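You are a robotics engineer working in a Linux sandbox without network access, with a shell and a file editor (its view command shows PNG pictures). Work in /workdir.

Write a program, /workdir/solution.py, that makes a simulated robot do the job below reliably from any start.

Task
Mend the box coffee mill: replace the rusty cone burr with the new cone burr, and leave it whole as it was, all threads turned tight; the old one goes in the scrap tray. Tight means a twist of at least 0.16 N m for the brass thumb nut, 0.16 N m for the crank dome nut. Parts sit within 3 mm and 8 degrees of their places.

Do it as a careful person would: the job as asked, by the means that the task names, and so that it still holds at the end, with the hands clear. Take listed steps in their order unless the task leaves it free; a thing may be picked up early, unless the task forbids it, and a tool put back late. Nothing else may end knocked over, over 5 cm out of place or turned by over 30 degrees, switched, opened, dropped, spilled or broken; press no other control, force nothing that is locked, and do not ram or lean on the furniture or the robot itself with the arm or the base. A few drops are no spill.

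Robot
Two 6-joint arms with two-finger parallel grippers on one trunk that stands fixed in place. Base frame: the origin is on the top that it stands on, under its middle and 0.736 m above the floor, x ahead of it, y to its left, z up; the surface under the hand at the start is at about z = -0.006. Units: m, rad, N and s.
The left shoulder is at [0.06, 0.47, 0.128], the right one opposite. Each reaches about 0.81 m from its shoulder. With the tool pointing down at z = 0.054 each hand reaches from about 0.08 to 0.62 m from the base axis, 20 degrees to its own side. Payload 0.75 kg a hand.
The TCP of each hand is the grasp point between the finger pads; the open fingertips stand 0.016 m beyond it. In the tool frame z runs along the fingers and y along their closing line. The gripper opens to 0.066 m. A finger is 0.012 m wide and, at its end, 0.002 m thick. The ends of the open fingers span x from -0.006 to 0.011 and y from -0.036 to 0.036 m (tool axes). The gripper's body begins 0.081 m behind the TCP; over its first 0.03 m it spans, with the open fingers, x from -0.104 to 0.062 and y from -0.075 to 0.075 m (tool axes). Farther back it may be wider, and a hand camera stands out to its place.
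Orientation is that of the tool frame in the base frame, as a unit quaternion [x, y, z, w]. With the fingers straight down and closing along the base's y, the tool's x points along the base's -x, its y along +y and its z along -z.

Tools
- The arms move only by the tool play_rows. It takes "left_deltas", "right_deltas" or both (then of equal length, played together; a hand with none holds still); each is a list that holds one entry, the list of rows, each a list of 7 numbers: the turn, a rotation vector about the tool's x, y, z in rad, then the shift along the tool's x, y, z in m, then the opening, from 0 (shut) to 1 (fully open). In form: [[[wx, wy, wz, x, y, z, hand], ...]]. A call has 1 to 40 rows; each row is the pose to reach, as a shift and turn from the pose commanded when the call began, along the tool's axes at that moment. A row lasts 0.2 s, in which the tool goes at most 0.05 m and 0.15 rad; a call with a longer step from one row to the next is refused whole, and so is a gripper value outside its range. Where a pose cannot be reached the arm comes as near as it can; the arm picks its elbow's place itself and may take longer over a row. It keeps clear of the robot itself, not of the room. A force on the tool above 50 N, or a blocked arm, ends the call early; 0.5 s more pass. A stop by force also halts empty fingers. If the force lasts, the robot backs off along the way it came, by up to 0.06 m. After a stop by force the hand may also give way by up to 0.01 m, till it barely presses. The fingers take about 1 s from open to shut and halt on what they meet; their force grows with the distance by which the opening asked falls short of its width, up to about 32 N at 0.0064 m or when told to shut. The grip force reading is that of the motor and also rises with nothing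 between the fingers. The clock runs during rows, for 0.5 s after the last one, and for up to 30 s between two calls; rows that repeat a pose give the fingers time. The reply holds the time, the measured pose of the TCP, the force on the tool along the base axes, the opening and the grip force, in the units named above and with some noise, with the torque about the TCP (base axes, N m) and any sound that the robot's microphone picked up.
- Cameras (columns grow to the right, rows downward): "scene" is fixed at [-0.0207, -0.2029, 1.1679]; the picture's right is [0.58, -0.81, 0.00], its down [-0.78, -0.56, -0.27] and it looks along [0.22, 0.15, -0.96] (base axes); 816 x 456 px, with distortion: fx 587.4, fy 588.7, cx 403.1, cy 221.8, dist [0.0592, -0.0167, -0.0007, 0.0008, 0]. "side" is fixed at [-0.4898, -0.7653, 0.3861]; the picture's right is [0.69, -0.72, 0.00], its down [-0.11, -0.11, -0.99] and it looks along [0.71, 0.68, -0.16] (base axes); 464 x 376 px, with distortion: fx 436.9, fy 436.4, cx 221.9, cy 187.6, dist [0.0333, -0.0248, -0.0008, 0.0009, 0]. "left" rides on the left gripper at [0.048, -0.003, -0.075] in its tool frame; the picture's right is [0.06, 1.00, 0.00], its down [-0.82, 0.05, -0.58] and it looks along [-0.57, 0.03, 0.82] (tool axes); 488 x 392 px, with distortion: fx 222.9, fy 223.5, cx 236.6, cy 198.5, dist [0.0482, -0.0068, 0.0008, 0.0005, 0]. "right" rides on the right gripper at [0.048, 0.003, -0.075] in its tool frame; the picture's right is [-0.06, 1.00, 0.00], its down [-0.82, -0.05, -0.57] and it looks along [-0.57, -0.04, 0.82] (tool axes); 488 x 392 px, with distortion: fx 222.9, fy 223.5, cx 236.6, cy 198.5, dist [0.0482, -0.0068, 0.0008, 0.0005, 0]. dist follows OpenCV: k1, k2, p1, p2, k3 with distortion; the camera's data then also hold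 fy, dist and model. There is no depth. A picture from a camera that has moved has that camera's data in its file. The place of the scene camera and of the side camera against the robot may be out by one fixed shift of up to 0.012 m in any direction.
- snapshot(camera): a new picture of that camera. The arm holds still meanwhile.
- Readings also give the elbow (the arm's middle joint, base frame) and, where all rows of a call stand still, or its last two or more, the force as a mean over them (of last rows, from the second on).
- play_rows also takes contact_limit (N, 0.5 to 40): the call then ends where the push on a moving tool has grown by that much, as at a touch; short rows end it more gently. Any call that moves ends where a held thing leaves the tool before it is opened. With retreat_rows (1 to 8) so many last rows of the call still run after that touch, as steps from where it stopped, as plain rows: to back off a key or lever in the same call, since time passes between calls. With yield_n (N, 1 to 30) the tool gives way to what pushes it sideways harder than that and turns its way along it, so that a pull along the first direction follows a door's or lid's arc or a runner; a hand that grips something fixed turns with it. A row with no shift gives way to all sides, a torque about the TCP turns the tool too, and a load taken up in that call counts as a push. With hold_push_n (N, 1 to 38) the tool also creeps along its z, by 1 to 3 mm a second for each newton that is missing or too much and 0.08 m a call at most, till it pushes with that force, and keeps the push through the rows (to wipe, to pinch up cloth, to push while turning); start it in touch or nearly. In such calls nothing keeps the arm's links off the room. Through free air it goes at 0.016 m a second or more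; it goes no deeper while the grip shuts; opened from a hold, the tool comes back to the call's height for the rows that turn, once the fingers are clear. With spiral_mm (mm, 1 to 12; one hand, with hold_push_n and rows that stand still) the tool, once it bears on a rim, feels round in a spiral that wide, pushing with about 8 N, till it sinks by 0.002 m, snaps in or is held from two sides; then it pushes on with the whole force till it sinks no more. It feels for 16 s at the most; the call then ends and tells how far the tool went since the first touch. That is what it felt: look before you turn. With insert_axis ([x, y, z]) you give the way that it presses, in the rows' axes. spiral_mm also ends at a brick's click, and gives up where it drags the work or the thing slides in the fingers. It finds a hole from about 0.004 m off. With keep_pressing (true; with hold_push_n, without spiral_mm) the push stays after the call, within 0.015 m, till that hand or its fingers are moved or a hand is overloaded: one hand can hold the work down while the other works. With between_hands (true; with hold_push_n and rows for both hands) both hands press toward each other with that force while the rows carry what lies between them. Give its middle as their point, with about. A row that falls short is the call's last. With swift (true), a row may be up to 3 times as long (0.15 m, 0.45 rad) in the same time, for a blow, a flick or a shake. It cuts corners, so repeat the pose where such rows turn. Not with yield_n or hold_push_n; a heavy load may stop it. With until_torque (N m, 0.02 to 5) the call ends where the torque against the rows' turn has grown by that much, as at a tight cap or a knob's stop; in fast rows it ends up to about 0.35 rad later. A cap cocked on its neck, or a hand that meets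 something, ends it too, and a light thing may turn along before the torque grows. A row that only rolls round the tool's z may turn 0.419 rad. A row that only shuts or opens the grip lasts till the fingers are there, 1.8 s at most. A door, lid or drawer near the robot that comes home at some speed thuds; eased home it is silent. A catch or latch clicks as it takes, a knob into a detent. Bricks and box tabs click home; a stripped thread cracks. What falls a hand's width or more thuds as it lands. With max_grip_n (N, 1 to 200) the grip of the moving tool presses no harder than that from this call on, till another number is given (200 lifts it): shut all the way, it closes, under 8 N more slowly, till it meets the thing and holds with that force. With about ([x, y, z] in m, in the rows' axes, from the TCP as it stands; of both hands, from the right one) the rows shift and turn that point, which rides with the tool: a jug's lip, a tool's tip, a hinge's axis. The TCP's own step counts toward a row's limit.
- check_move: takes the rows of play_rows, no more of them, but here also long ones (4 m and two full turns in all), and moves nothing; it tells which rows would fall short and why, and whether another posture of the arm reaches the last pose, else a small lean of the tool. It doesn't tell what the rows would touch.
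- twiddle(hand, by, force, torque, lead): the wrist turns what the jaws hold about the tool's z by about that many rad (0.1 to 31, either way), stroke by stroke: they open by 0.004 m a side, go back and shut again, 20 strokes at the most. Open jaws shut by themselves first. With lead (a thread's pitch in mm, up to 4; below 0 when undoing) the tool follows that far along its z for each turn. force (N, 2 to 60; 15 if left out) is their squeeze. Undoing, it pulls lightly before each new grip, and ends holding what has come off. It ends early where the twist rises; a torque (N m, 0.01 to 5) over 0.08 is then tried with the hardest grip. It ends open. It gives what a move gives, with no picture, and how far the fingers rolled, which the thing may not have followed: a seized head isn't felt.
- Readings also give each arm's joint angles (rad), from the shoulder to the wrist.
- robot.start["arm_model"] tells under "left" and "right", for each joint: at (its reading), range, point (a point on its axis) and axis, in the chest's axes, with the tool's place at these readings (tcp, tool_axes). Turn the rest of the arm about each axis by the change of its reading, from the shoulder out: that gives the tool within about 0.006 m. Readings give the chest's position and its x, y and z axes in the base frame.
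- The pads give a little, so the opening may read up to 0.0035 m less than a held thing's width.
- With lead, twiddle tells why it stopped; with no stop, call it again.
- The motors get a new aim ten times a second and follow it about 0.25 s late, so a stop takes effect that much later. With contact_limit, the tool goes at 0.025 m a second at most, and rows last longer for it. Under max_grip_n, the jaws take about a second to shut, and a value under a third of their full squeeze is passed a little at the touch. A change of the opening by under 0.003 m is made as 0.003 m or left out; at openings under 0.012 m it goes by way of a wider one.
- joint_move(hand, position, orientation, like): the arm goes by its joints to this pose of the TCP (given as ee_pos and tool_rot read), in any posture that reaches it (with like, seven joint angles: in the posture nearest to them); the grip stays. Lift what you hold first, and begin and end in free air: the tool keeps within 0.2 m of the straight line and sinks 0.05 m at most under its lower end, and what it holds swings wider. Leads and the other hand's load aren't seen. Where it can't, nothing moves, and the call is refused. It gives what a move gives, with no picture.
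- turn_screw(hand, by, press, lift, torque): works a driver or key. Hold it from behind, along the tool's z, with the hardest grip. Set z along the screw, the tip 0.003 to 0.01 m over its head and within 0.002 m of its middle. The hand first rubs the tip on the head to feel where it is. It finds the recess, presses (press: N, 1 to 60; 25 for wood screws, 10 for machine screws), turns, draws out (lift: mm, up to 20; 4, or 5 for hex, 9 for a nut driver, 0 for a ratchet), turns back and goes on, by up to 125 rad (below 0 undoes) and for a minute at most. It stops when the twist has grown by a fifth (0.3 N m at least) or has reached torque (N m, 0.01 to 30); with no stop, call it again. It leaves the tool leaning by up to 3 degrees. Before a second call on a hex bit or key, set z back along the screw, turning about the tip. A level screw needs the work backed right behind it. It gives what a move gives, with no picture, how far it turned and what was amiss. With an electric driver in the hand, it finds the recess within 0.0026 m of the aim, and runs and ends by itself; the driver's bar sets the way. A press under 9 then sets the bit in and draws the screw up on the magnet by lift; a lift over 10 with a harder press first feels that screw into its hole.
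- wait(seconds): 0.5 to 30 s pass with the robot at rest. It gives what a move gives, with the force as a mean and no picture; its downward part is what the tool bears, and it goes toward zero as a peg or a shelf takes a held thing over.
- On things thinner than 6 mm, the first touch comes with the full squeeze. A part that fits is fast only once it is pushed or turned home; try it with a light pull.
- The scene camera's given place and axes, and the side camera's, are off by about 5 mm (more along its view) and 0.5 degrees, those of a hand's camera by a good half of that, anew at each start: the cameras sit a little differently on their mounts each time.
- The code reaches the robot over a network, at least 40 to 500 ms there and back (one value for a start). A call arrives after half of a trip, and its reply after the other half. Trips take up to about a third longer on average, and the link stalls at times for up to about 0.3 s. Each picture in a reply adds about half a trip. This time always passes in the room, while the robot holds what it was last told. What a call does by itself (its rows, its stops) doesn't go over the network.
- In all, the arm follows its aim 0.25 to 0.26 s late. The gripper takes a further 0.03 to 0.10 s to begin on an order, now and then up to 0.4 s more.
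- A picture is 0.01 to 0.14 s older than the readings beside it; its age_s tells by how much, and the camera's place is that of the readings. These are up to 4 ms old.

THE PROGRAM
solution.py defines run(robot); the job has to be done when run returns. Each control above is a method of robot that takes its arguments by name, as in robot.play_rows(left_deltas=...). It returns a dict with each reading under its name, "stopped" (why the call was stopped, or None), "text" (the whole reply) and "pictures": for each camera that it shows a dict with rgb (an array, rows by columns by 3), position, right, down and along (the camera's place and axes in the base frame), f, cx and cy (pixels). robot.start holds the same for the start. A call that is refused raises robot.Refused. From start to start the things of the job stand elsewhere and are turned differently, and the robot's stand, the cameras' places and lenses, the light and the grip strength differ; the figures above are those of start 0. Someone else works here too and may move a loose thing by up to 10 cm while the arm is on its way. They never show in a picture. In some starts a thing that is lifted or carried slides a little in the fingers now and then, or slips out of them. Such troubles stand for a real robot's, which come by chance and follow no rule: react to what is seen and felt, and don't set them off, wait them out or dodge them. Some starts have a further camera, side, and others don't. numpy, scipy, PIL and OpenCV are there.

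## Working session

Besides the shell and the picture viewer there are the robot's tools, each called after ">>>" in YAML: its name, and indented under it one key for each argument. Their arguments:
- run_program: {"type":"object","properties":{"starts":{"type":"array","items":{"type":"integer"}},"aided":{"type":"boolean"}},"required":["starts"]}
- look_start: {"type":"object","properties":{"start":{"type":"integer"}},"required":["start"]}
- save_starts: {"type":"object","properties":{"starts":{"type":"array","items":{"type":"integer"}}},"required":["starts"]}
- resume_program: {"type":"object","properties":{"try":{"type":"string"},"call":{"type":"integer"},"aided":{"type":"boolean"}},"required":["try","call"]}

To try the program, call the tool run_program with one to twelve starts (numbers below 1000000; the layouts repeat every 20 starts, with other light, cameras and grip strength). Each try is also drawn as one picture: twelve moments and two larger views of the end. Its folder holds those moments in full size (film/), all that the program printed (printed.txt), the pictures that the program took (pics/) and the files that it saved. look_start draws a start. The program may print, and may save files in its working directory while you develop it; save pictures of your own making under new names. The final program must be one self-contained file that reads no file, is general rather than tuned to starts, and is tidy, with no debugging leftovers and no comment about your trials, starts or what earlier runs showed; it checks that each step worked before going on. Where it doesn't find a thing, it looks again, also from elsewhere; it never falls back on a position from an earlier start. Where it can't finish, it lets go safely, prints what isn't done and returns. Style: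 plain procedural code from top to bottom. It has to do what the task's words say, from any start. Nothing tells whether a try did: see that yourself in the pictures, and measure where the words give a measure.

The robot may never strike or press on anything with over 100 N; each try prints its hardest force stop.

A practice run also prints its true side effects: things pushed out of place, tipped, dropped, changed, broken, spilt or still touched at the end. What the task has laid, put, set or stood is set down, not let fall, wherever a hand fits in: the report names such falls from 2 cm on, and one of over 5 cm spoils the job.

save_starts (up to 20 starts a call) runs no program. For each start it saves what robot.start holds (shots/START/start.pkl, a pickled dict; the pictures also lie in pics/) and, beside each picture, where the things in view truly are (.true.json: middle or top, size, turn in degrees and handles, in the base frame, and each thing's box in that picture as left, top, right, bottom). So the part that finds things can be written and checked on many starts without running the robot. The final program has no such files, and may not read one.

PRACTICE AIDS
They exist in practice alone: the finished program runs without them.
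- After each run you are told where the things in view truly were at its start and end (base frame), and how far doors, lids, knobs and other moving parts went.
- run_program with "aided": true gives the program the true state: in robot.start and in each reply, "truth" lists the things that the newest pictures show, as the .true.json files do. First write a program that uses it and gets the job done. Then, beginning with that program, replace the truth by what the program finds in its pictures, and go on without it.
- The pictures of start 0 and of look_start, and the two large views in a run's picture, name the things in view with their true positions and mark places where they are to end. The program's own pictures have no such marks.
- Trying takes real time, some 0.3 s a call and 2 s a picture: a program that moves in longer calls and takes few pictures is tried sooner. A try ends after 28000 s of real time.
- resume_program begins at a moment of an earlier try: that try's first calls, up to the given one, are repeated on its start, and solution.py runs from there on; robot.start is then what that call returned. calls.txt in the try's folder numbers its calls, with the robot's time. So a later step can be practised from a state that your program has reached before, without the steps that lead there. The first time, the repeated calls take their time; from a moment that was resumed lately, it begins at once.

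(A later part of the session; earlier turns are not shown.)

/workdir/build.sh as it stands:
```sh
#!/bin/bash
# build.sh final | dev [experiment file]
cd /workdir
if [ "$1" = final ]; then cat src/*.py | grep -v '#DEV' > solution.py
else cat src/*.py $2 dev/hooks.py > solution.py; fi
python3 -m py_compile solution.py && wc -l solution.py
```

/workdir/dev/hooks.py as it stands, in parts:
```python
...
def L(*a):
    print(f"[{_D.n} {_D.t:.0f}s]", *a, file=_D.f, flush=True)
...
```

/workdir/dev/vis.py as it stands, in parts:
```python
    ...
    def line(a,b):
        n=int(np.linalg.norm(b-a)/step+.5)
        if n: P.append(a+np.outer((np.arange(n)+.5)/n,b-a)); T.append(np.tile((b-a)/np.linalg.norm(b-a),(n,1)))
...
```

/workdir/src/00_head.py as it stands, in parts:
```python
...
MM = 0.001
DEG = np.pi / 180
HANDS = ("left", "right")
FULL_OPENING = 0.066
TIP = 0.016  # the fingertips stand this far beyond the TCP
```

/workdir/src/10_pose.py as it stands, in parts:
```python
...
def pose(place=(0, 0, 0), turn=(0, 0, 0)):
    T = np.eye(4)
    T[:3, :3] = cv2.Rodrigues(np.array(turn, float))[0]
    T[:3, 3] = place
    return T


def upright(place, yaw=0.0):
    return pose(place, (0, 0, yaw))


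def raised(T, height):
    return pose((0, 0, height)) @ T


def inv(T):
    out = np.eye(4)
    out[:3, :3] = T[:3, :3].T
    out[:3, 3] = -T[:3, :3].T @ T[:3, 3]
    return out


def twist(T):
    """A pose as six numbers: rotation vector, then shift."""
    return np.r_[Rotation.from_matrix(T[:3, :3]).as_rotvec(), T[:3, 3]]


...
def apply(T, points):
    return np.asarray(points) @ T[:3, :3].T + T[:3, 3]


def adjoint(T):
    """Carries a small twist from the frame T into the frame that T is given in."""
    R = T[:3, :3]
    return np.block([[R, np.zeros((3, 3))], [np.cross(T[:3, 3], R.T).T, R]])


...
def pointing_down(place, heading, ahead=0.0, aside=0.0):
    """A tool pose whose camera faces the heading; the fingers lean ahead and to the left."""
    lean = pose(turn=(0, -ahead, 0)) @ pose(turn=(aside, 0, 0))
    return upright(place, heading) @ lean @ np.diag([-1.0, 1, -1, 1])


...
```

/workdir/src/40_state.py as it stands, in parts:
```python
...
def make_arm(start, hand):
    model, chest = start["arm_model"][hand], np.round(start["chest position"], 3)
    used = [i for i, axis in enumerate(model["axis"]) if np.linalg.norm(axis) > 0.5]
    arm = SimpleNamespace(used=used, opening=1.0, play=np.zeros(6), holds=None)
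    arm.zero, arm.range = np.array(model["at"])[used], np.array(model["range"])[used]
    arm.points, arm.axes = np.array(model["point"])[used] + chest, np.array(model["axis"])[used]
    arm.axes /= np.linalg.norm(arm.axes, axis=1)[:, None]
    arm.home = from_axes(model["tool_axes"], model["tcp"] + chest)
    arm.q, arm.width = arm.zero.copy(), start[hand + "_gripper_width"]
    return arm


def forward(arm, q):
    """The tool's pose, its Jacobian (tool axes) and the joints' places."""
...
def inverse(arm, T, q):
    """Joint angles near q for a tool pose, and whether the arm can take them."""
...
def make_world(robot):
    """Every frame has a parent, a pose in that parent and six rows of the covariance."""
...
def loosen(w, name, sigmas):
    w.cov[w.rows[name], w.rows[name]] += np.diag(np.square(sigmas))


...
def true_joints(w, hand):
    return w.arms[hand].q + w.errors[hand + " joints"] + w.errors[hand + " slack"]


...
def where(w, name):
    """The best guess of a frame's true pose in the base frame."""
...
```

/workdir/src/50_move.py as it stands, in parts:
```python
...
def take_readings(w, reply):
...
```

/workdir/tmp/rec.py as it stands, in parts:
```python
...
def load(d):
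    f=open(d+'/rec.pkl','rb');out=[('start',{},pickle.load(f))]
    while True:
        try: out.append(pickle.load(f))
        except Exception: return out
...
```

```bash
cd /workdir && d=$(ls -d runs/* | tail -1); cut -c1-170 $d/log.txt | grep -v "play_rows\|see l mill"
```

```text
[10 337s] miss [ 0.   0.5  0.1  0.9 -0.3  5.8]
[12 346s] [([0.211, 0.064, 0.128], [0.121, 0.135], -31.0, 0), ([0.335, -0.028, 0.127], [0.119, 0.134], -136.0, 0)]
[12 346s] miss [ 0.3  0.3 -0.3  0.5 -0.7  6.3]
[15 356s] [([0.21, 0.064, 0.129], [0.121, 0.136], -151.0, 0), ([0.335, -0.028, 0.127], [0.119, 0.134], -136.0, 0)]
[15 356s] miss [-0.5  0.1  0.2 -0.4  0.9 -1.7]
[18 367s] [([0.21, 0.064, 0.129], [0.122, 0.136], 65.0, 0), ([0.335, -0.028, 0.127], [0.119, 0.134], -136.0, 0)]
[18 367s] miss [ 0.2 -0.5 -0.5  0.9  1.3  0. ]
[21 377s] [([0.21, 0.063, 0.13], [0.123, 0.137], -89.0, 0), ([0.335, -0.028, 0.127], [0.119, 0.134], -136.0, 0)]
[21 377s] miss [-0.1  0.   0.3 -0.6  0.7 -0.3]
[24 387s] [([0.209, 0.063, 0.13], [0.123, 0.138], 129.0, 0), ([0.335, -0.028, 0.127], [0.119, 0.134], -136.0, 0)]
[24 387s] miss [ 0.2  0.1 -0.2  1.2 -1.1  1.8]
[27 398s] [([0.209, 0.062, 0.131], [0.124, 0.138], -6.0, 0), ([0.335, -0.028, 0.127], [0.119, 0.134], -135.0, 0)]
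[27 398s] miss [-0.2  0.   0.5 -0.5  1.   0.1]
[30 408s] [([0.208, 0.061, 0.131], [0.124, 0.139], -129.0, 0), ([0.335, -0.028, 0.127], [0.119, 0.134], -135.0, 0)]
[30 408s] miss [ 0.3  0.  -0.4  0.9  0.1  2. ]
[33 418s] [([0.208, 0.061, 0.131], [0.124, 0.139], 107.0, 0), ([0.335, -0.028, 0.127], [0.119, 0.134], -135.0, 0)]
[33 418s] miss [-0.3  0.1  0.4  0.4  1.4 -0.9]
[36 428s] [([0.208, 0.061, 0.131], [0.124, 0.139], -17.0, 0), ([0.335, -0.028, 0.127], [0.119, 0.134], -135.0, 0)]
[36 428s] miss [ 0.3 -0.2 -0.3 -0.2 -1.3  2.3]
[40 433s] see l near thumb nut OK 0.38 chi 2.0 [ 2.1  2.4 -0.  -0.1  1.  -0.8] [207.6  61.9 124.1] yaw 9.9 lean [ 2.7 -1.7]  | est-true [-0.1  0.6  0.3] tyaw -17.0 ttilt 
[42 436s] see l near thumb nut OK 0.41 chi 0.9 [ 0.2  0.9  0.  -0.1  0.2  0.2] [206.4  61.9 148.2] yaw 10.2 lean [ 4.  -2.3]  | est-true [-0.1  1.6  0.4] tyaw -17.0 ttilt
[42 436s] [([0.207, 0.06, 0.155], [0.148, 0.163], -17.0, 1), ([0.335, -0.028, 0.127], [0.119, 0.134], -135.0, 0)] [([0.271, 0.017, 0.09], [-0.007, 0.187], -80.0, 0)]
[46 442s] carried [([0.354, 0.327, 0.237], [0.228, 0.245], -17.0, 4), ([0.335, -0.028, 0.127], [0.119, 0.134], -135.0, 0)]
[51 448s] miss [ 0.4  0.3 -0.3  1.2 -0.7  0.8]
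[54 451s] see l near thumb nut OK 0.52 chi 0.5 [ 0.   0.  -0.  -0.3  1.4 -0.1] [359.6 330.7  -6.7] yaw 10.2 lean [0. 0.]  | est-true [ 3.6 -0.3  0.5] tyaw -16.0 ttilt 0
[54 451s] parked [([0.356, 0.331, 0.0], [-0.007, 0.007], -16.0, 0), ([0.335, -0.028, 0.127], [0.119, 0.134], -135.0, 0)]
[64 465s] miss [ 0.1  0.2  0.3  4.6 -2.5  1.6]
[66 474s] [([0.356, 0.331, 0.0], [-0.007, 0.007], -16.0, 0), ([0.335, -0.025, 0.127], [0.12, 0.134], 85.0, 0)]
[66 474s] miss [-0.1  0.2 -0.3 -0.3 -0.7  7.1]
[69 484s] [([0.356, 0.331, 0.0], [-0.007, 0.007], -16.0, 0), ([0.335, -0.025, 0.128], [0.121, 0.135], -25.0, 0)]
[69 484s] miss [ 0.3 -0.2  0.7  1.  -1.  -2.2]
[72 496s] [([0.356, 0.331, 0.0], [-0.007, 0.007], -16.0, 0), ([0.334, -0.025, 0.129], [0.121, 0.136], -156.0, 0)]
[72 496s] miss [-0.5  0.4 -0.6  1.2  0.4  0.9]
[75 508s] [([0.356, 0.331, 0.0], [-0.007, 0.007], -16.0, 0), ([0.334, -0.026, 0.129], [0.122, 0.136], 89.0, 0)]
[75 508s] miss [ 0.1 -0.   0.7  1.7  0.2 -0.9]
[78 518s] [([0.356, 0.331, 0.0], [-0.007, 0.007], -16.0, 0), ([0.329, -0.025, 0.13], [0.123, 0.137], -72.0, 0)]
[78 518s] miss [ 0.1  0.5 -0.3  0.3  3.3 10.5]
[81 530s] [([0.356, 0.331, 0.0], [-0.007, 0.007], -16.0, 0), ([0.327, -0.027, 0.13], [0.123, 0.137], 39.0, 0)]
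[81 530s] miss [-0.3 -0.6  0.3  1.1 -0.4 -8.2]
[84 542s] [([0.356, 0.331, 0.0], [-0.007, 0.007], -16.0, 0), ([0.328, -0.028, 0.131], [0.124, 0.138], -66.0, 0)]
[84 542s] miss [0.2 0.4 0.1 1.2 1.9 7.5]
[87 550s] [([0.356, 0.331, 0.0], [-0.007, 0.007], -16.0, 0), ([0.328, -0.028, 0.131], [0.124, 0.139], 91.0, 0)]
[87 550s] miss [ -0.    0.  -60.7   0.9  -1.8   2.4]
[90 563s] [([0.356, 0.331, 0.0], [-0.007, 0.007], -16.0, 0), ([0.329, -0.027, 0.131], [0.124, 0.139], 173.0, 0)]
[90 563s] miss [ -0.4  -1.    0.2   3.6   1.4 -13.1]
[94 568s] see l far thumb nut OK 0.45 chi 2.0 [ 2.1  2.   0.  -0.3 -0.7 -1.2] [327.1 -28.7 123.9] yaw 7.8 lean [ 2.2 -1.7]  | est-true [-0.6 -0.9 -1.9] tyaw 173.0 ttilt 0
[96 571s] see l far thumb nut OK 0.47 chi 0.4 [-0.1 -0.1 -0.  -0.  -0.1 -0.1] [321.7 -21.2 149.5] yaw 7.5 lean [ 2.1 -1.4]  | est-true [-1.  -1.4 -1.3] tyaw 173.0 ttilt 1
[96 571s] [([0.356, 0.331, 0.0], [-0.007, 0.007], -16.0, 0), ([0.323, -0.02, 0.158], [0.151, 0.166], 173.0, 1)] [([0.267, 0.021, 0.09], [-0.007, 0.187], -82.0, 0)]
[100 577s] carried [([0.356, 0.331, 0.0], [-0.007, 0.007], -16.0, 0), ([0.432, 0.317, 0.255], [0.247, 0.264], 173.0, 4)]
[105 584s] miss [-0.2 -0.1  0.1 -0.4 -1.2 -1.3]
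[108 586s] see l far thumb nut OK 0.50 chi 2.0 [ 0.   0.1  0.  -4.3 -4.3 -0.6] [440.3 310.7  -7.1] yaw 7.8 lean [0. 0.]  | est-true [ 3.3 -0.3  0.1] tyaw 174.0 ttilt 0
[108 586s] parked [([0.356, 0.331, 0.0], [-0.007, 0.007], -16.0, 0), ([0.437, 0.311, 0.0], [-0.007, 0.007], 174.0, 0)]
[109 589s] real 351.4843738079071 cpu 3.577511504
```

```bash
cd /workdir && grep -n "stopped" runs/009_start4/log.txt | cut -c1-300; cat > dev/e2.py <<'EOF'
def run(robot):
    import pickle
    w = make_world(robot); take_readings(w, robot.start); out = []; C = {}; rng = np.random.default_rng(1)
    def go(Q, tag, n):
        a = {}
        for h in HANDS:
            arm = w.arms[h]; back = inv(forward(arm, C[h])[0])
            a[h + "_deltas"] = [[[*map(float, twist(back @ forward(arm, C[h] + (Q[h] - C[h]) * i / n)[0])), 0.6] for i in range(1, n + 1)]]
        old = {h: w.arms[h].q for h in HANDS}; r = take_readings(w, robot.play_rows(**a))
        for h in HANDS:
            arm = w.arms[h]; T, J, _ = forward(arm, arm.q)
            out.append(dict(tag=tag, h=h, dc=Q[h] - C[h], qc=Q[h], q=arm.q.copy(), dq=arm.q - old[h], T=T, J=J, F=arm.force, M=r[h + "_ft_torque"], reach=np.linalg.norm((T[:3, 3] - arm.points[0])[:2]))); C[h] = Q[h]
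    for h, s in zip(HANDS, (1, -1)):
        T = pointing_down((0.3, s * 0.45, 0.33), 0)
        take_readings(w, robot.joint_move(hand=h, position=T[:3, 3].tolist(), orientation=Rotation.from_matrix(T[:3, :3]).as_quat().tolist()))
        C[h] = inverse(w.arms[h], T, w.arms[h].q)[0]
    for reach, ahead in ((0.28, 0), (0.42, 0), (0.57, 0.4), (0.28, 0)):
        base = {h: inverse(w.arms[h], pointing_down((0.06 + reach * 0.8, s * (0.47 - reach * 0.6), 0.34), -0.64 * s, ahead), C[h])[0] for h, s in zip(HANDS, (1, -1))}
        go(base, "go", 12)
        for i in range(10):
            Q = {}; sg = {}
            for h in HANDS:
                off = C[h] - base[h]; sg[h] = np.where(np.abs(off) > 0.03, -np.sign(off), rng.choice([-1, 1], 6)); Q[h] = C[h] + sg[h] * rng.uniform(0.04, 0.06, 6) * [0.5, 1.1, 1, 1, 1, 1]
            go(Q, "big", 3)
            for k in range(2): go({h: C[h] + sg[h] * 0.005 for h in HANDS}, "small", 1)
    pickle.dump(out, open("sysid.pkl", "wb"))
EOF
./build.sh dev dev/e2.py
```

```text
807 solution.py
```

>>> run_program:
  starts: [4,7,11]
  aided: true

```text
start 4: the program ran to its end; ended at 158 s after 126 calls; force stops 0; side effects: none; picture: runs/010_start4/film.png
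truly, at the start (base frame, m): new cone burr middle [0.472, 0.077, 0.009], turned 8.0 degrees; ring burr middle [0.272, 0.018, 0.103], turned -81.0 degrees; bean hopper middle [0.272, 0.018, 0.122], turned -36.0 degrees; mill crank middle [0.226, 0.011, 0.184], turned -171.0 degrees; brass thumb nut middle [0.21, 0.064, 0.127], turned 110.0 degrees; brass thumb nut middle [0.335, -0.028, 0.127], turned -135.0 degrees; crank dome nut middle [0.272, 0.018, 0.186], turned -81.0 degrees; rusty cone burr middle [0.272, 0.018, 0.108], turned -81.0 degrees; scrap top [0.24, 0.332, -0.004], turned -42.0 degrees; box coffee mill middle [0.272, 0.018, 0.09], turned -81.0 degrees; scrap tray middle [0.24, 0.332, 0.006], turned -42.0 degrees; box mill drawer middle [0.257, 0.016, 0.022], slid to 0.0 (shut 0.0, open 0.077); burr card middle [0.305, -0.26, -0.005], turned -81.0 degrees; water flask middle [0.014, 0.12, 0.031], turned -90.0 degrees
truly, at the end (base frame, m): new cone burr middle [0.472, 0.077, 0.009], turned 8.0 degrees; ring burr middle [0.272, 0.018, 0.103], turned -81.0 degrees; bean hopper middle [0.272, 0.018, 0.122], turned -36.0 degrees; mill crank middle [0.226, 0.011, 0.184], turned -171.0 degrees; brass thumb nut middle [0.21, 0.064, 0.127], turned 110.0 degrees; brass thumb nut middle [0.335, -0.028, 0.127], turned -135.0 degrees; crank dome nut middle [0.272, 0.018, 0.186], turned -81.0 degrees; rusty cone burr middle [0.272, 0.018, 0.108], turned -81.0 degrees; scrap top [0.24, 0.332, -0.004], turned -42.0 degrees; burr card middle [0.305, -0.26, -0.005], turned -81.0 degrees; scrap tray middle [0.24, 0.332, 0.006], turned -42.0 degrees; box coffee mill middle [0.272, 0.018, 0.09], turned -81.0 degrees; coffee mill leaflet middle [0.594, -0.202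, 0.119], turned -85.0 degrees; box mill drawer middle [0.257, 0.016, 0.022], slid to 0.0 (shut 0.0, open 0.077); water flask middle [0.014, 0.12, 0.031], turned -90.0 degrees
truly, parts that move: box mill drawer slides from 0 (shut) to 77 (open) mm: 0 at the start, 0 to 0 on the way, 0 at the end

start 7: the program ran to its end; ended at 154 s after 126 calls; force stops 0; side effects: none; picture: runs/010_start7/film.png
truly, at the start (base frame, m): new cone burr middle [0.222, -0.187, 0.011], turned -119.0 degrees; ring burr middle [0.247, -0.001, 0.098], turned -104.0 degrees; bean hopper middle [0.247, -0.001, 0.116], turned -59.0 degrees; mill crank middle [0.204, 0.01, 0.173], turned 166.0 degrees; brass thumb nut middle [0.21, 0.061, 0.121], turned 107.0 degrees; brass thumb nut middle [0.283, -0.063, 0.12], turned 91.0 degrees; crank dome nut middle [0.247, -0.001, 0.175], turned -104.0 degrees; rusty cone burr middle [0.247, -0.001, 0.103], turned -104.0 degrees; scrap top [0.281, 0.23, 0.0], turned -133.0 degrees; box coffee mill middle [0.247, -0.001, 0.086], turned -104.0 degrees; coffee mill leaflet middle [0.412, -0.224, 0.129], turned -104.0 degrees; box mill drawer middle [0.233, 0.003, 0.023], slid to 0.0 (shut 0.0, open 0.072); scrap tray middle [0.281, 0.23, 0.011], turned -133.0 degrees; water flask middle [0.049, 0.195, 0.04], turned -113.0 degrees; burr card middle [0.167, -0.269, -0.002], turned -104.0 degrees
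truly, at the end (base frame, m): new cone burr middle [0.222, -0.187, 0.011], turned -119.0 degrees; ring burr middle [0.247, -0.001, 0.098], turned -104.0 degrees; bean hopper middle [0.247, -0.001, 0.116], turned -59.0 degrees; mill crank middle [0.204, 0.01, 0.173], turned 166.0 degrees; brass thumb nut middle [0.21, 0.061, 0.121], turned 107.0 degrees; brass thumb nut middle [0.283, -0.063, 0.12], turned 91.0 degrees; crank dome nut middle [0.247, -0.001, 0.175], turned -104.0 degrees; rusty cone burr middle [0.247, -0.001, 0.103], turned -104.0 degrees; scrap top [0.281, 0.23, 0.0], turned -133.0 degrees; coffee mill leaflet middle [0.416, -0.223, 0.129], turned -105.0 degrees; scrap tray middle [0.281, 0.23, 0.011], turned -133.0 degrees; burr card middle [0.167, -0.269, -0.002], turned -104.0 degrees; water flask middle [0.049, 0.195, 0.04], turned -113.0 degrees; box coffee mill middle [0.247, -0.001, 0.086], turned -104.0 degrees; box mill drawer middle [0.233, 0.003, 0.023], slid to 0.0 (shut 0.0, open 0.072)
truly, parts that move: box mill drawer slides from 0 (shut) to 72 (open) mm: 0 at the start, 0 to 0 on the way, 0 at the end

start 11: the program ran to its end; ended at 135 s after 126 calls; force stops 0; side effects: none; picture: runs/010_start11/film.png
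truly, at the start (base frame, m): new cone burr middle [0.173, -0.212, 0.011], turned 135.0 degrees; ring burr middle [0.207, -0.002, 0.107], turned -82.0 degrees; bean hopper middle [0.207, -0.002, 0.126], turned -37.0 degrees; mill crank middle [0.16, -0.009, 0.189], turned -172.0 degrees; brass thumb nut middle [0.144, 0.045, 0.132], turned 11.0 degrees; brass thumb nut middle [0.27, -0.049, 0.13], turned -82.0 degrees; crank dome nut middle [0.207, -0.002, 0.191], turned -82.0 degrees; rusty cone burr middle [0.207, -0.002, 0.112], turned -82.0 degrees; scrap top [0.162, 0.254, -0.001], turned -96.0 degrees; box coffee mill middle [0.207, -0.002, 0.094], turned -82.0 degrees; box mill drawer middle [0.192, -0.004, 0.025], slid to 0.0 (shut 0.0, open 0.078); scrap tray middle [0.162, 0.254, 0.01], turned -96.0 degrees; coffee mill leaflet middle [0.507, -0.26, 0.138], turned -71.0 degrees; burr card middle [0.238, -0.28, -0.003], turned -82.0 degrees; water flask middle [-0.051, 0.102, 0.036], turned -90.0 degrees
truly, at the end (base frame, m): new cone burr middle [0.173, -0.212, 0.011], turned 135.0 degrees; ring burr middle [0.207, -0.002, 0.107], turned -82.0 degrees; bean hopper middle [0.207, -0.002, 0.126], turned -37.0 degrees; mill crank middle [0.16, -0.009, 0.189], turned -172.0 degrees; brass thumb nut middle [0.144, 0.045, 0.132], turned 11.0 degrees; brass thumb nut middle [0.27, -0.049, 0.13], turned -82.0 degrees; crank dome nut middle [0.207, -0.002, 0.191], turned -82.0 degrees; rusty cone burr middle [0.207, -0.002, 0.112], turned -82.0 degrees; scrap top [0.162, 0.254, -0.001], turned -96.0 degrees; coffee mill leaflet middle [0.511, -0.257, 0.138], turned -72.0 degrees; burr card middle [0.238, -0.28, -0.003], turned -82.0 degrees; scrap tray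 middle [0.162, 0.254, 0.01], turned -96.0 degrees; box coffee mill middle [0.207, -0.002, 0.094], turned -82.0 degrees; box mill drawer middle [0.192, -0.004, 0.025], slid to 0.0 (shut 0.0, open 0.078)
truly, parts that move: box mill drawer slides from 0 (shut) to 78 (open) mm: 0 at the start, 0 to 0 on the way, 0 at the end
```

```bash
cd /workdir && cat > tmp/sysid3.py <<'EOF'
import pickle,sys,numpy as np,glob,cv2
ds=sorted(glob.glob('runs/010_*'))
W,H=300,150; im=np.full((H*6,W*6,3),255,np.uint8)
for c,(d,h) in enumerate([(d,h) for d in ds for h in ('left','right')]):
    o=[e for e in pickle.load(open(d+'/sysid.pkl','rb')) if e['h']==h]
    for j in range(6):
        sc=2 if j in(1,2) else 4; y0=j*H+(H//2 if j not in (1,2) else H-35)
        for v in range(-10,60 if j in (1,2) else 20,10): cv2.line(im,(c*W,y0-v*sc),(c*W+W-10,y0-v*sc),(0,0,0) if v==0 else (210,210,210),1)
        for i,e in enumerate(o):
            cv2.circle(im,(c*W+int(i*2.3),int(y0-(e['q']-e['qc'])[j]*1e3*sc)),2 if e['tag']!='small' else 1,(0,0,255) if e['dc'][j]>0 else (255,0,0),-1)
cv2.imwrite('tmp/s.png',im)
EOF
python3 tmp/sysid3.py; grep -c "stopped\|reach" runs/010_*/log.txt
```

```text
runs/010_start11/log.txt:0
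runs/010_start4/log.txt:0
runs/010_start7/log.txt:0
```

View /workdir/tmp/s.png

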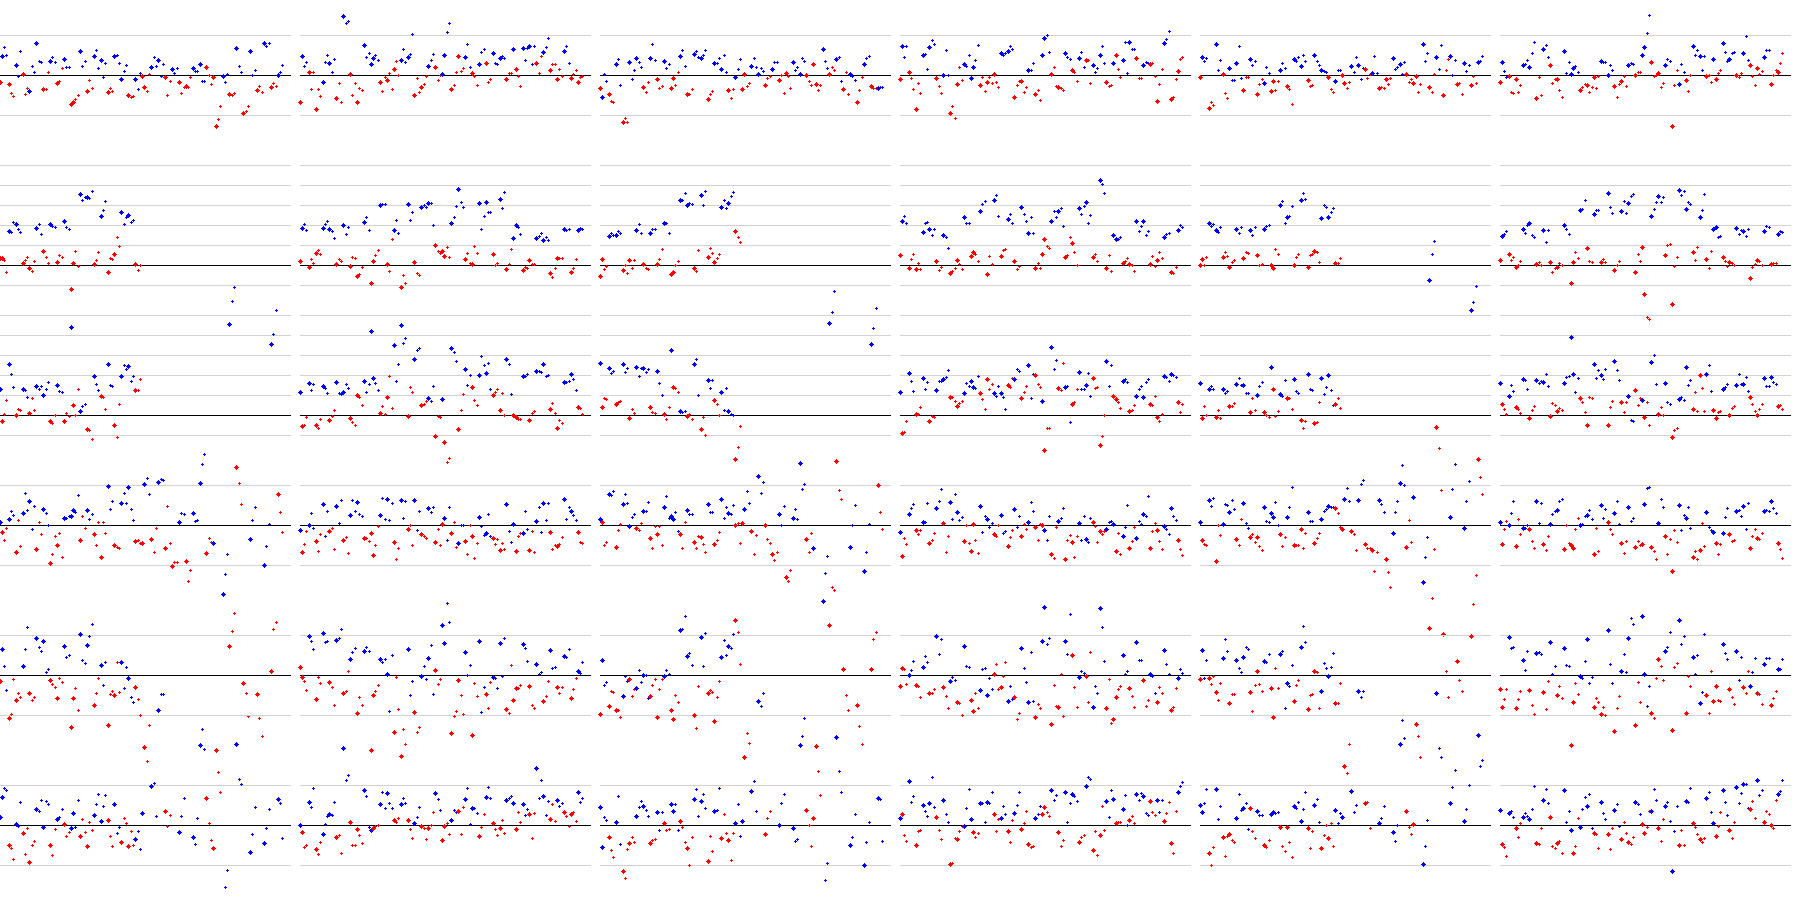

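```bash
cd /workdir && python3 - <<'EOF'
import sys,pickle,numpy as np; sys.path.insert(0,'tmp'); import rec
np.set_printoptions(suppress=True,linewidth=200,precision=1)
R=rec.load('runs/010_start4'); base=set(R[5][2])
for i,(k,a,r) in enumerate(R[1:]):
    ex={x:r[x] for x in r if x not in base and 'mean' not in x}
    if ex: print(i+1,str(ex)[:250], r['left_ee_pos'], r['right_ee_pos'])
print(base)
R=rec.load('runs/009_start4')
for n in (76,77,86,89): print(n,{k:v for k,v in R[n][2].items() if k.startswith('left') or k in('stopped','time_s')})
EOF
```

```text
{"right joints allow a turn about the tool's z of", 'right_joint angles', 'chest position', 'right_elbow', 'left_tool_rot', 'right_ft_force', 'right_ft_torque', 'left_joint angles', 'left_gripper_force', 'right_tool_rot', 'left_ft_torque', 'left_elbow', 'left_gripper_width', 'right_ee_pos', 'stopped', 'text', 'left_ee_pos', "left joints allow a turn about the tool's z of", 'right_gripper_width', 'chest axes', 'truth', 'pictures', 'left_ft_force', 'right_gripper_force', 'time_s'}
76 {'stopped': None, 'time_s': 509.1, 'left_ee_pos': [0.3337, -0.0174, 0.1504], 'left_tool_rot': [0.64, 0.768, -0.029, -0.023], 'left_ft_force': [-0.1, -0.6, 1.4], 'left_ft_torque': [0.19, 0.17, -0.02], 'left_gripper_width': 0.0325, 'left_gripper_force': 0.1, 'left_joint angles': [1.033, 0.974, 0.0, 0.25, 0.075, 1.943, -0.33], 'left_elbow': [0.204, 0.228, 0.2479], "left joints allow a turn about the tool's z of": [2.618, -3.316]}
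77 {'stopped': None, 'time_s': 517.5, 'left_ee_pos': [0.333, -0.0177, 0.1388], 'left_tool_rot': [0.637, 0.77, -0.026, -0.031], 'left_ft_force': [7.1, -12.1, 1.0], 'left_ft_torque': [0.11, 0.08, -0.03], 'left_gripper_width': 0.033, 'left_gripper_force': 0.3, 'left_joint angles': [1.035, 0.956, 0.0, 0.325, 0.073, 1.901, -0.325], 'left_elbow': [0.203, 0.23, 0.252], "left joints allow a turn about the tool's z of": [2.618, -3.316]}
86 {'stopped': None, 'time_s': 549.7, 'left_ee_pos': [0.3269, -0.0195, 0.1508], 'left_tool_rot': [0.163, 0.986, -0.011, -0.035], 'left_ft_force': [3.3, -6.1, 0.6], 'left_ft_torque': [0.15, 0.17, -0.04], 'left_gripper_width': 0.0333, 'left_gripper_force': 0.1, 'left_joint angles': [1.047, 0.955, 0.0, 0.288, 0.073, 1.929, 0.742], 'left_elbow': [0.2002, 0.2278, 0.253], 'left hand out of reach, approached as far as the arm can': 'row 18 (row 18: the arm is stretched; short by 0.002 m and 0.262 rad)', "left joints allow a turn about the tool's z of": [3.665, -2.269]}
89 {'stopped': None, 'time_s': 562.8, 'left_ee_pos': [0.3307, -0.0156, 0.1612], 'left_tool_rot': [0.642, 0.766, -0.029, -0.019], 'left_ft_force': [-3.5, 6.0, -1.7], 'left_ft_torque': [-0.18, -0.09, 0.02], 'left_gripper_width': 0.033, 'left_gripper_force': 0.1, 'left_joint angles': [1.038, 0.944, 0.0, 0.269, 0.072, 1.944, -0.332], 'left_elbow': [0.2009, 0.2302, 0.256], "left joints allow a turn about the tool's z of": [2.618, -3.316]}
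```

```bash
cd /workdir && cat src/*.py > tmp/lib.py && cat > tmp/reach.py <<'EOF'
import pickle,numpy as np
from lib import *
s=pickle.load(open('../shots/4/start.pkl','rb')); arm=make_arm(s,'left')
for ahead in (0,10,20,30):
    out=[]
    for z in (0.02,0.12,0.145,0.175,0.2,0.23,0.26,0.3):
        q=arm.zero.copy(); best=None
        for r in np.arange(0.3,0.8,0.003):
            q,ok=inverse(arm,pointing_down((0.06+r*0.8,0.47-r*.6,z),-0.6435,ahead*DEG),q)
            if not ok or q[2]<0.4: break
            best=r
        out.append(f"{z}:{best:.3f}{'w' if q[4]>2.17 else ''}")
    print(ahead,*out)
t=pickle.load(open('truth.pkl','rb'))
def rr(p): return f"{np.hypot(p[0]-.06,p[1]-.47):.3f}/{np.hypot(p[0]-.06,p[1]+.47):.3f}"
for k in range(20):
    m=t[k]['box coffee mill']; c=np.array(m.get('centre',m.get('middle'))); M=upright(c,(m['yaw']+90)*DEG); sc=m['size'][0]/.15
    n,f=apply(M,[(-.053*sc,.053*sc,0),(.053*sc,-.053*sc,0)]); nb=t[k]['new cone burr']['centre']; tr=t[k]['scrap tray']['centre']
    print(k,c[:2],m['yaw']+90,'mill',rr(c),'near',rr(n),f"mast {np.hypot(*n[:2]):.3f}",'far',rr(f),'new',rr(nb),nb[:2],'tray',rr(tr))
EOF
cd tmp && python3 reach.py
```

```text
0 0.02:0.594 0.12:0.570 0.145:0.561 0.175:0.549 0.2:0.537 0.23:0.519 0.26:0.501 0.3:0.474w
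10 0.02:0.630 0.12:0.606 0.145:0.597 0.175:0.585 0.2:0.573 0.23:0.558 0.26:0.537 0.3:0.510
20 0.02:0.663 0.12:0.642 0.145:0.633 0.175:0.621 0.2:0.612 0.23:0.594 0.26:0.579 0.3:0.549
30 0.02:0.696 0.12:0.678 0.145:0.669 0.175:0.660 0.2:0.648 0.23:0.636 0.26:0.618 0.3:0.591
0 [0.165 0.066] 4.0 mill 0.417/0.546 near 0.355/0.590 mast 0.158 far 0.485/0.511 new 0.589/0.367 [0.144, -0.113] tray 0.195/0.859
1 [ 0.236 -0.037] -5.0 mill 0.537/0.467 near 0.464/0.509 mast 0.187 far 0.611/0.436 new 0.659/0.313 [0.175, -0.179] tray 0.381/0.741
2 [ 0.21  -0.039] -1.0 mill 0.531/0.456 near 0.468/0.493 mast 0.160 far 0.596/0.429 new 0.704/0.371 [0.304, -0.19] tray 0.288/0.737
3 [0.17  0.059] -9.0 mill 0.425/0.540 near 0.356/0.594 mast 0.174 far 0.497/0.492 new 0.736/0.237 [0.165, -0.258] tray 0.276/0.724
4 [0.272 0.018] 9.0 mill 0.499/0.532 near 0.433/0.554 mast 0.219 far 0.568/0.521 new 0.569/0.685 [0.472, 0.077] tray 0.227/0.822
5 [0.183 0.024] 10.0 mill 0.463/0.509 near 0.410/0.539 mast 0.140 far 0.520/0.488 new 0.842/0.226 [0.252, -0.35] tray 0.252/0.691
6 [0.176 0.   ] 9.0 mill 0.484/0.484 near 0.431/0.516 mast 0.125 far 0.542/0.462 new 0.468/0.658 [0.364, 0.114] tray 0.349/0.660
7 [ 0.247 -0.001] -14.0 mill 0.507/0.505 near 0.436/0.551 mast 0.219 far 0.578/0.465 new 0.677/0.326 [0.222, -0.187] tray 0.326/0.734Traceback (most recent call last):
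  File "/workdir/tmp/reach.py", line 18, in <module>
    n,f=apply(M,[(-.053*sc,.053*sc,0),(.053*sc,-.053*sc,0)]); nb=t[k]['new cone burr']['centre']; tr=t[k]['scrap tray']['centre']
                                                                                                     ~~~~^^^^^^^^^^^^^^
KeyError: 'scrap tray'
```

```bash
cd /workdir/tmp && sed -i "s/tr=t\[k\]\['scrap tray'\]\['centre'\]/tr=t[k].get('scrap tray',{'centre':[0,0]})['centre']; lf=t[k].get('coffee mill leaflet',{'centre':[0,0],'yaw':0})/; s/'tray',rr(tr))/'tray',tr[:2],'leaf',lf['centre'][:2],lf['yaw'])/" reach.py && python3 reach.py | tail -20
```

```text
0 [0.165 0.066] 4.0 mill 0.417/0.546 near 0.355/0.590 mast 0.158 far 0.485/0.511 new 0.589/0.367 [0.144, -0.113] tray [0.229, 0.372] leaf [0.426, -0.227] -87.0
1 [ 0.236 -0.037] -5.0 mill 0.537/0.467 near 0.464/0.509 mast 0.187 far 0.611/0.436 new 0.659/0.313 [0.175, -0.179] tray [0.343, 0.215] leaf [0.462, -0.353] -99.0
2 [ 0.21  -0.039] -1.0 mill 0.531/0.456 near 0.468/0.493 mast 0.160 far 0.596/0.429 new 0.704/0.371 [0.304, -0.19] tray [0.239, 0.245] leaf [0.473, -0.223] -87.0
3 [0.17  0.059] -9.0 mill 0.425/0.540 near 0.356/0.594 mast 0.174 far 0.497/0.492 new 0.736/0.237 [0.165, -0.258] tray [0.21, 0.238] leaf [0.416, -0.158] -97.0
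4 [0.272 0.018] 9.0 mill 0.499/0.532 near 0.433/0.554 mast 0.219 far 0.568/0.521 new 0.569/0.685 [0.472, 0.077] tray [0.24, 0.332] leaf [0, 0] 0
5 [0.183 0.024] 10.0 mill 0.463/0.509 near 0.410/0.539 mast 0.140 far 0.520/0.488 new 0.842/0.226 [0.252, -0.35] tray [0.025, 0.22] leaf [0.467, -0.196] -82.0
6 [0.176 0.   ] 9.0 mill 0.484/0.484 near 0.431/0.516 mast 0.125 far 0.542/0.462 new 0.468/0.658 [0.364, 0.114] tray [0.233, 0.167] leaf [0.464, -0.236] -94.0
7 [ 0.247 -0.001] -14.0 mill 0.507/0.505 near 0.436/0.551 mast 0.219 far 0.578/0.465 new 0.677/0.326 [0.222, -0.187] tray [0.281, 0.23] leaf [0.412, -0.224] -104.0
8 [ 0.16  -0.045] 30.0 mill 0.525/0.437 near 0.496/0.445 mast 0.090 far 0.562/0.441 new 0.743/0.211 [0.127, -0.27] tray [0, 0] leaf [0.455, -0.129] -58.0
9 [ 0.187 -0.073] 37.0 mill 0.558/0.417 near 0.535/0.411 mast 0.129 far 0.589/0.436 new 0.707/0.378 [0.314, -0.19] tray [0, 0] leaf [0.565, -0.075] -55.0
10 [ 0.158 -0.002] 13.0 mill 0.482/0.478 near 0.434/0.509 mast 0.102 far 0.537/0.458 new 0.554/0.500 [0.298, -0.03] tray [0.091, 0.218] leaf [0.425, -0.276] -88.0
11 [ 0.207 -0.002] 8.0 mill 0.494/0.491 near 0.433/0.522 mast 0.151 far 0.560/0.470 new 0.691/0.282 [0.173, -0.212] tray [0.162, 0.254] leaf [0.507, -0.26] -71.0
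12 [0.191 0.015] 2.0 mill 0.473/0.502 near 0.409/0.543 mast 0.150 far 0.542/0.471 new 0.537/0.403 [0.074, -0.067] tray [0.218, 0.223] leaf [0.444, -0.235] -95.0
13 [ 0.216 -0.014] -4.0 mill 0.509/0.482 near 0.441/0.523 mast 0.173 far 0.577/0.449 new 0.621/0.504 [0.367, -0.07] tray [0.269, 0.27] leaf [0.493, -0.327] -97.0
14 [ 0.207 -0.017] -8.0 mill 0.509/0.476 near 0.441/0.522 mast 0.168 far 0.578/0.438 new 0.672/0.295 [0.165, -0.194] tray [0.18, 0.264] leaf [0.446, -0.281] -101.0
15 [ 0.177 -0.012] -7.0 mill 0.496/0.473 near 0.432/0.519 mast 0.140 far 0.561/0.433 new 0.734/0.296 [0.247, -0.24] tray [0.125, 0.262] leaf [0.405, -0.352] -106.0
16 [0.299 0.015] 2.0 mill 0.514/0.541 near 0.446/0.566 mast 0.254 far 0.583/0.524 new 0.529/0.416 [0.11, -0.057] tray [0.241, 0.336] leaf [0.588, -0.118] -80.0
17 [0.235 0.042] 14.0 mill 0.462/0.541 near 0.407/0.561 mast 0.190 far 0.522/0.531 new 0.590/0.460 [0.292, -0.073] tray [0.104, 0.192] leaf [0, 0] 0
18 [ 0.24  -0.027] -5.0 mill 0.529/0.478 near 0.455/0.520 mast 0.192 far 0.603/0.447 new 0.636/0.310 [0.11, -0.164] tray [0.354, 0.207] leaf [0.484, -0.316] -107.0
19 [0.334 0.007] 8.0 mill 0.538/0.550 near 0.467/0.565 mast 0.277 far 0.611/0.546 new 0.909/0.415 [0.457, -0.348] tray [0.235, 0.285] leaf [0.615, -0.193] -88.0
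```

```bash
cd /workdir && cat > src/50_move.py <<'EOF'
# ---------------------------------------------------------------- moving

JOINT_SLACK = np.array([0.06, 0.06, 0.08, 0.15, 0.2, 0.15]) * DEG


def take_readings(w, reply):
    for hand, arm in w.arms.items():
        T = pose(reply[hand + "_ee_pos"], Rotation.from_quat(reply[hand + "_tool_rot"]).as_rotvec())
        q = inverse(arm, T, np.array(reply[hand + "_joint angles"])[arm.used])[0]
        kept = np.exp(-np.abs(q - arm.q).max() / 0.3)
        rows = w.rows[hand + " slack"]
        w.errors[hand + " slack"] *= kept
        w.cov[rows, :] *= kept
        w.cov[:, rows] *= kept
        loosen(w, hand + " slack", JOINT_SLACK * np.sqrt(1 - kept ** 2))
        arm.q, arm.width = q, reply[hand + "_gripper_width"]
        arm.force = np.array(reply.get(hand + "_mean force", reply[hand + "_ft_force"]))
    return reply


def reach_to(arm, T):
    return np.hypot(*(T[:2, 3] - arm.points[0, :2]))


def commanded(arm, q, strain):
    """The pose to command for the joints to rest at q; strain (-1 to 1) is how hard each presses on its friction."""
    band = np.array([2.5, 26 * reach_to(arm, forward(arm, q)[0]), 6.5, 3, 3.5, 2.5]) * 1e-3
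    return forward(arm, q + band * (strain - (0, 1, 1.4, 0, 0, 0)))[0]


def send(w, hand, rows, **options):
    reply = take_readings(w, w.robot.play_rows(**{hand + "_deltas": [np.array(rows).tolist()]}, **options))
    if reply["stopped"]:
        w.arms[hand].strain = np.array([0, 1.0, 1, 0, 0, 0])
    return reply


def play(w, hand, joints, **options):
    """Takes the arm through true joint angles, allowing for its errors and friction."""
    arm = w.arms[hand]
    before, rows = true_joints(w, hand), []
    error, back = before - arm.q, inv(commanded(arm, arm.q, arm.strain))
    arm.strain = np.zeros(6)
    for q in joints:
        arm.strain, before = np.clip(arm.strain + (q - before) / 0.002, -1, 1), q
        rows.append([*twist(back @ commanded(arm, q - error, arm.strain)), arm.opening])
    return send(w, hand, rows, **options)


def between(a, b, step=0.028, turn=0.1):
    """Poses along the straight way from a to b, without a."""
    spin, shift = twist(inv(a) @ b)[:3], b[:3, 3] - a[:3, 3]
    count = int(max(np.linalg.norm(shift) / step, np.linalg.norm(spin) / turn)) + 1
    return [pose(shift * i / count) @ a @ pose(turn=spin * i / count) for i in range(1, count + 1)]


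def follow(w, hand, poses, **options):
    joints = [true_joints(w, hand)]
    for T in poses:
        joints.append(inverse(w.arms[hand], T, joints[-1])[0])
    for i in range(1, len(joints), 26):
        reply = play(w, hand, joints[i:i + 26], **options)
        if reply["stopped"]:
            break
    return reply


def move(w, hand, T, step=0.028, **options):
    return follow(w, hand, between(where(w, hand), T, step), **options)


def nudge(w, hand, T, point, level=1.5 * MM):
    """Brings a point (tool axes) to where it would be with the tool at T, if possible by the wrist alone."""
    q = true_joints(w, hand)
    now, slopes, _ = forward(w.arms[hand], q)
    carry = adjoint(pose(-apply(now, point)) @ now)
    slopes, miss = carry @ slopes, carry @ twist(inv(now) @ T)
    joints, aims = ([3, 4, 5], [2, 3, 4]) if abs(miss[5]) < level else ([1, 3, 4, 5], [2, 3, 4, 5])
    step = np.zeros(6)
    step[joints] = np.linalg.solve(slopes[np.ix_(aims, joints)], miss[aims])
    if np.hypot(*(miss - slopes @ step)[:2]) > 1.2 * DEG or np.abs(step).max() > 0.05:
        return move(w, hand, T)
    return play(w, hand, [q + step])


def grip(w, hand, width, **options):
    w.arms[hand].opening = float(np.clip(width / FULL_OPENING, 0, 1))
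    send(w, hand, [[0, 0, 0, 0, 0, 0, w.arms[hand].opening]] * 2, **options)
    return w.arms[hand].width


def roll(w, hand, angle, step=0.4, **options):
    """Turns the wrist alone; a positive angle is clockwise seen from above."""
    count = int(abs(angle) / step) + 1
    return send(w, hand, [[0, 0, angle * i / count, 0, 0, 0, w.arms[hand].opening] for i in range(1, count + 1)], **options)


EOF
sed -i 's/play=np.zeros(6), holds=None/strain=np.zeros(6), holds=None/' src/40_state.py
cat > dev/e2.py <<'EOF'
def run(robot):
    w = make_world(robot); take_readings(w, robot.start); h = "left"; pt = (0, 0, TIP)
    for k, (reach, az, z, ah) in enumerate(((0.3, -0.2, 0.12, 0), (0.42, -0.3, 0.14, 0), (0.5, -0.2, 0.2, 0), (0.53, -0.35, 0.2, 0), (0.53, -0.2, 0.15, 0), (0.54, -0.3, 0.23, 0.35), (0.46, -0.1, 0.2, 0.35), (0.47, -0.3, 0.2, 0))):
        T = pointing_down((0.06 + reach * np.cos(az), 0.47 + reach * np.sin(az), z), az + (0 if ah else 0.5), ah)
        move(w, h, pose((-0.02, 0, 0.03)) @ T); move(w, h, T); s = []
        for i in range(6):
            s.append((apply(where(w, h), pt) - apply(T, pt)) * 1000)
            if i < 5: nudge(w, h, T, pt)
        L("R", *s, twist(inv(T) @ where(w, h))[:3] / DEG)
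        T2 = raised(where(w, h), -0.008); move(w, h, T2, 0.003); L("R     down", (apply(where(w, h), pt) - apply(T2, pt)) * 1000)
EOF
./build.sh dev dev/e2.py
```

```text
809 solution.py
```

>>> run_program:
  starts: [4,19]
  aided: true

```text
start 4: the program ran to its end; ended at 79 s after 64 calls; force stops 4, the hardest at 79 N; side effects: none; picture: runs/011_start4/film.png
truly, at the start (base frame, m): new cone burr middle [0.472, 0.077, 0.009], turned 8.0 degrees; ring burr middle [0.272, 0.018, 0.103], turned -81.0 degrees; bean hopper middle [0.272, 0.018, 0.122], turned -36.0 degrees; mill crank middle [0.226, 0.011, 0.184], turned -171.0 degrees; brass thumb nut middle [0.21, 0.064, 0.127], turned 110.0 degrees; brass thumb nut middle [0.335, -0.028, 0.127], turned -135.0 degrees; crank dome nut middle [0.272, 0.018, 0.186], turned -81.0 degrees; rusty cone burr middle [0.272, 0.018, 0.108], turned -81.0 degrees; scrap top [0.24, 0.332, -0.004], turned -42.0 degrees; box coffee mill middle [0.272, 0.018, 0.09], turned -81.0 degrees; scrap tray middle [0.24, 0.332, 0.006], turned -42.0 degrees; box mill drawer middle [0.257, 0.016, 0.022], slid to 0.0 (shut 0.0, open 0.077); burr card middle [0.305, -0.26, -0.005], turned -81.0 degrees; water flask middle [0.014, 0.12, 0.031], turned -90.0 degrees
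truly, at the end (base frame, m): new cone burr middle [0.472, 0.077, 0.009], turned 8.0 degrees; ring burr middle [0.272, 0.018, 0.103], turned -81.0 degrees; bean hopper middle [0.272, 0.018, 0.122], turned -36.0 degrees; mill crank middle [0.226, 0.011, 0.184], turned -171.0 degrees; brass thumb nut middle [0.21, 0.064, 0.127], turned 110.0 degrees; brass thumb nut middle [0.335, -0.028, 0.127], turned -135.0 degrees; crank dome nut middle [0.272, 0.018, 0.186], turned -81.0 degrees; rusty cone burr middle [0.272, 0.018, 0.108], turned -81.0 degrees; scrap top [0.24, 0.332, -0.004], turned -42.0 degrees; scrap tray middle [0.24, 0.332, 0.006], turned -42.0 degrees; burr card middle [0.305, -0.26, -0.005], turned -81.0 degrees; box coffee mill middle [0.272, 0.018, 0.09], turned -81.0 degrees; box mill drawer middle [0.257, 0.016, 0.022], slid to 0.0 (shut 0.0, open 0.077)
truly, parts that move: box mill drawer slides from 0 (shut) to 77 (open) mm: 0 at the start, 0 to 0 on the way, 0 at the end

start 19: the program ran to its end; ended at 76 s after 64 calls; force stops 0; side effects: none; picture: runs/011_start19/film.png
truly, at the start (base frame, m): new cone burr middle [0.457, -0.348, 0.013], turned 59.0 degrees; ring burr middle [0.334, 0.007, 0.108], turned -82.0 degrees; bean hopper middle [0.334, 0.007, 0.127], turned -37.0 degrees; mill crank middle [0.287, 0.001, 0.19], turned -172.0 degrees; brass thumb nut middle [0.272, 0.054, 0.133], turned 83.0 degrees; brass thumb nut middle [0.396, -0.04, 0.133], turned 169.0 degrees; crank dome nut middle [0.334, 0.007, 0.192], turned -82.0 degrees; rusty cone burr middle [0.334, 0.007, 0.113], turned -82.0 degrees; scrap top [0.235, 0.285, 0.001], turned -108.0 degrees; box coffee mill middle [0.334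, 0.007, 0.095], turned -82.0 degrees; box mill drawer middle [0.319, 0.005, 0.027], slid to 0.0 (shut 0.0, open 0.078); water flask middle [0.077, 0.113, 0.04], turned -91.0 degrees; scrap tray middle [0.235, 0.285, 0.012], turned -108.0 degrees; burr card middle [0.362, -0.272, -0.001], turned -82.0 degrees; coffee mill leaflet middle [0.615, -0.193, 0.131], turned -88.0 degrees
truly, at the end (base frame, m): new cone burr middle [0.457, -0.348, 0.013], turned 59.0 degrees; ring burr middle [0.334, 0.007, 0.108], turned -82.0 degrees; bean hopper middle [0.334, 0.007, 0.127], turned -37.0 degrees; mill crank middle [0.287, 0.001, 0.19], turned -172.0 degrees; brass thumb nut middle [0.272, 0.054, 0.133], turned 83.0 degrees; brass thumb nut middle [0.396, -0.04, 0.133], turned 169.0 degrees; crank dome nut middle [0.334, 0.007, 0.192], turned -82.0 degrees; rusty cone burr middle [0.334, 0.007, 0.113], turned -82.0 degrees; scrap top [0.235, 0.285, 0.001], turned -108.0 degrees; box coffee mill middle [0.334, 0.007, 0.095], turned -82.0 degrees; box mill drawer middle [0.319, 0.005, 0.027], slid to 0.0 (shut 0.0, open 0.078); scrap tray middle [0.235, 0.285, 0.012], turned -108.0 degrees; burr card middle [0.362, -0.272, -0.001], turned -82.0 degrees; water flask middle [0.077, 0.113, 0.04], turned -91.0 degrees; coffee mill leaflet middle [0.615, -0.193, 0.131], turned -88.0 degrees
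truly, parts that move: box mill drawer slides from 0 (shut) to 78 (open) mm: 0 at the start, 0 to 0 on the way, 0 at the end
```

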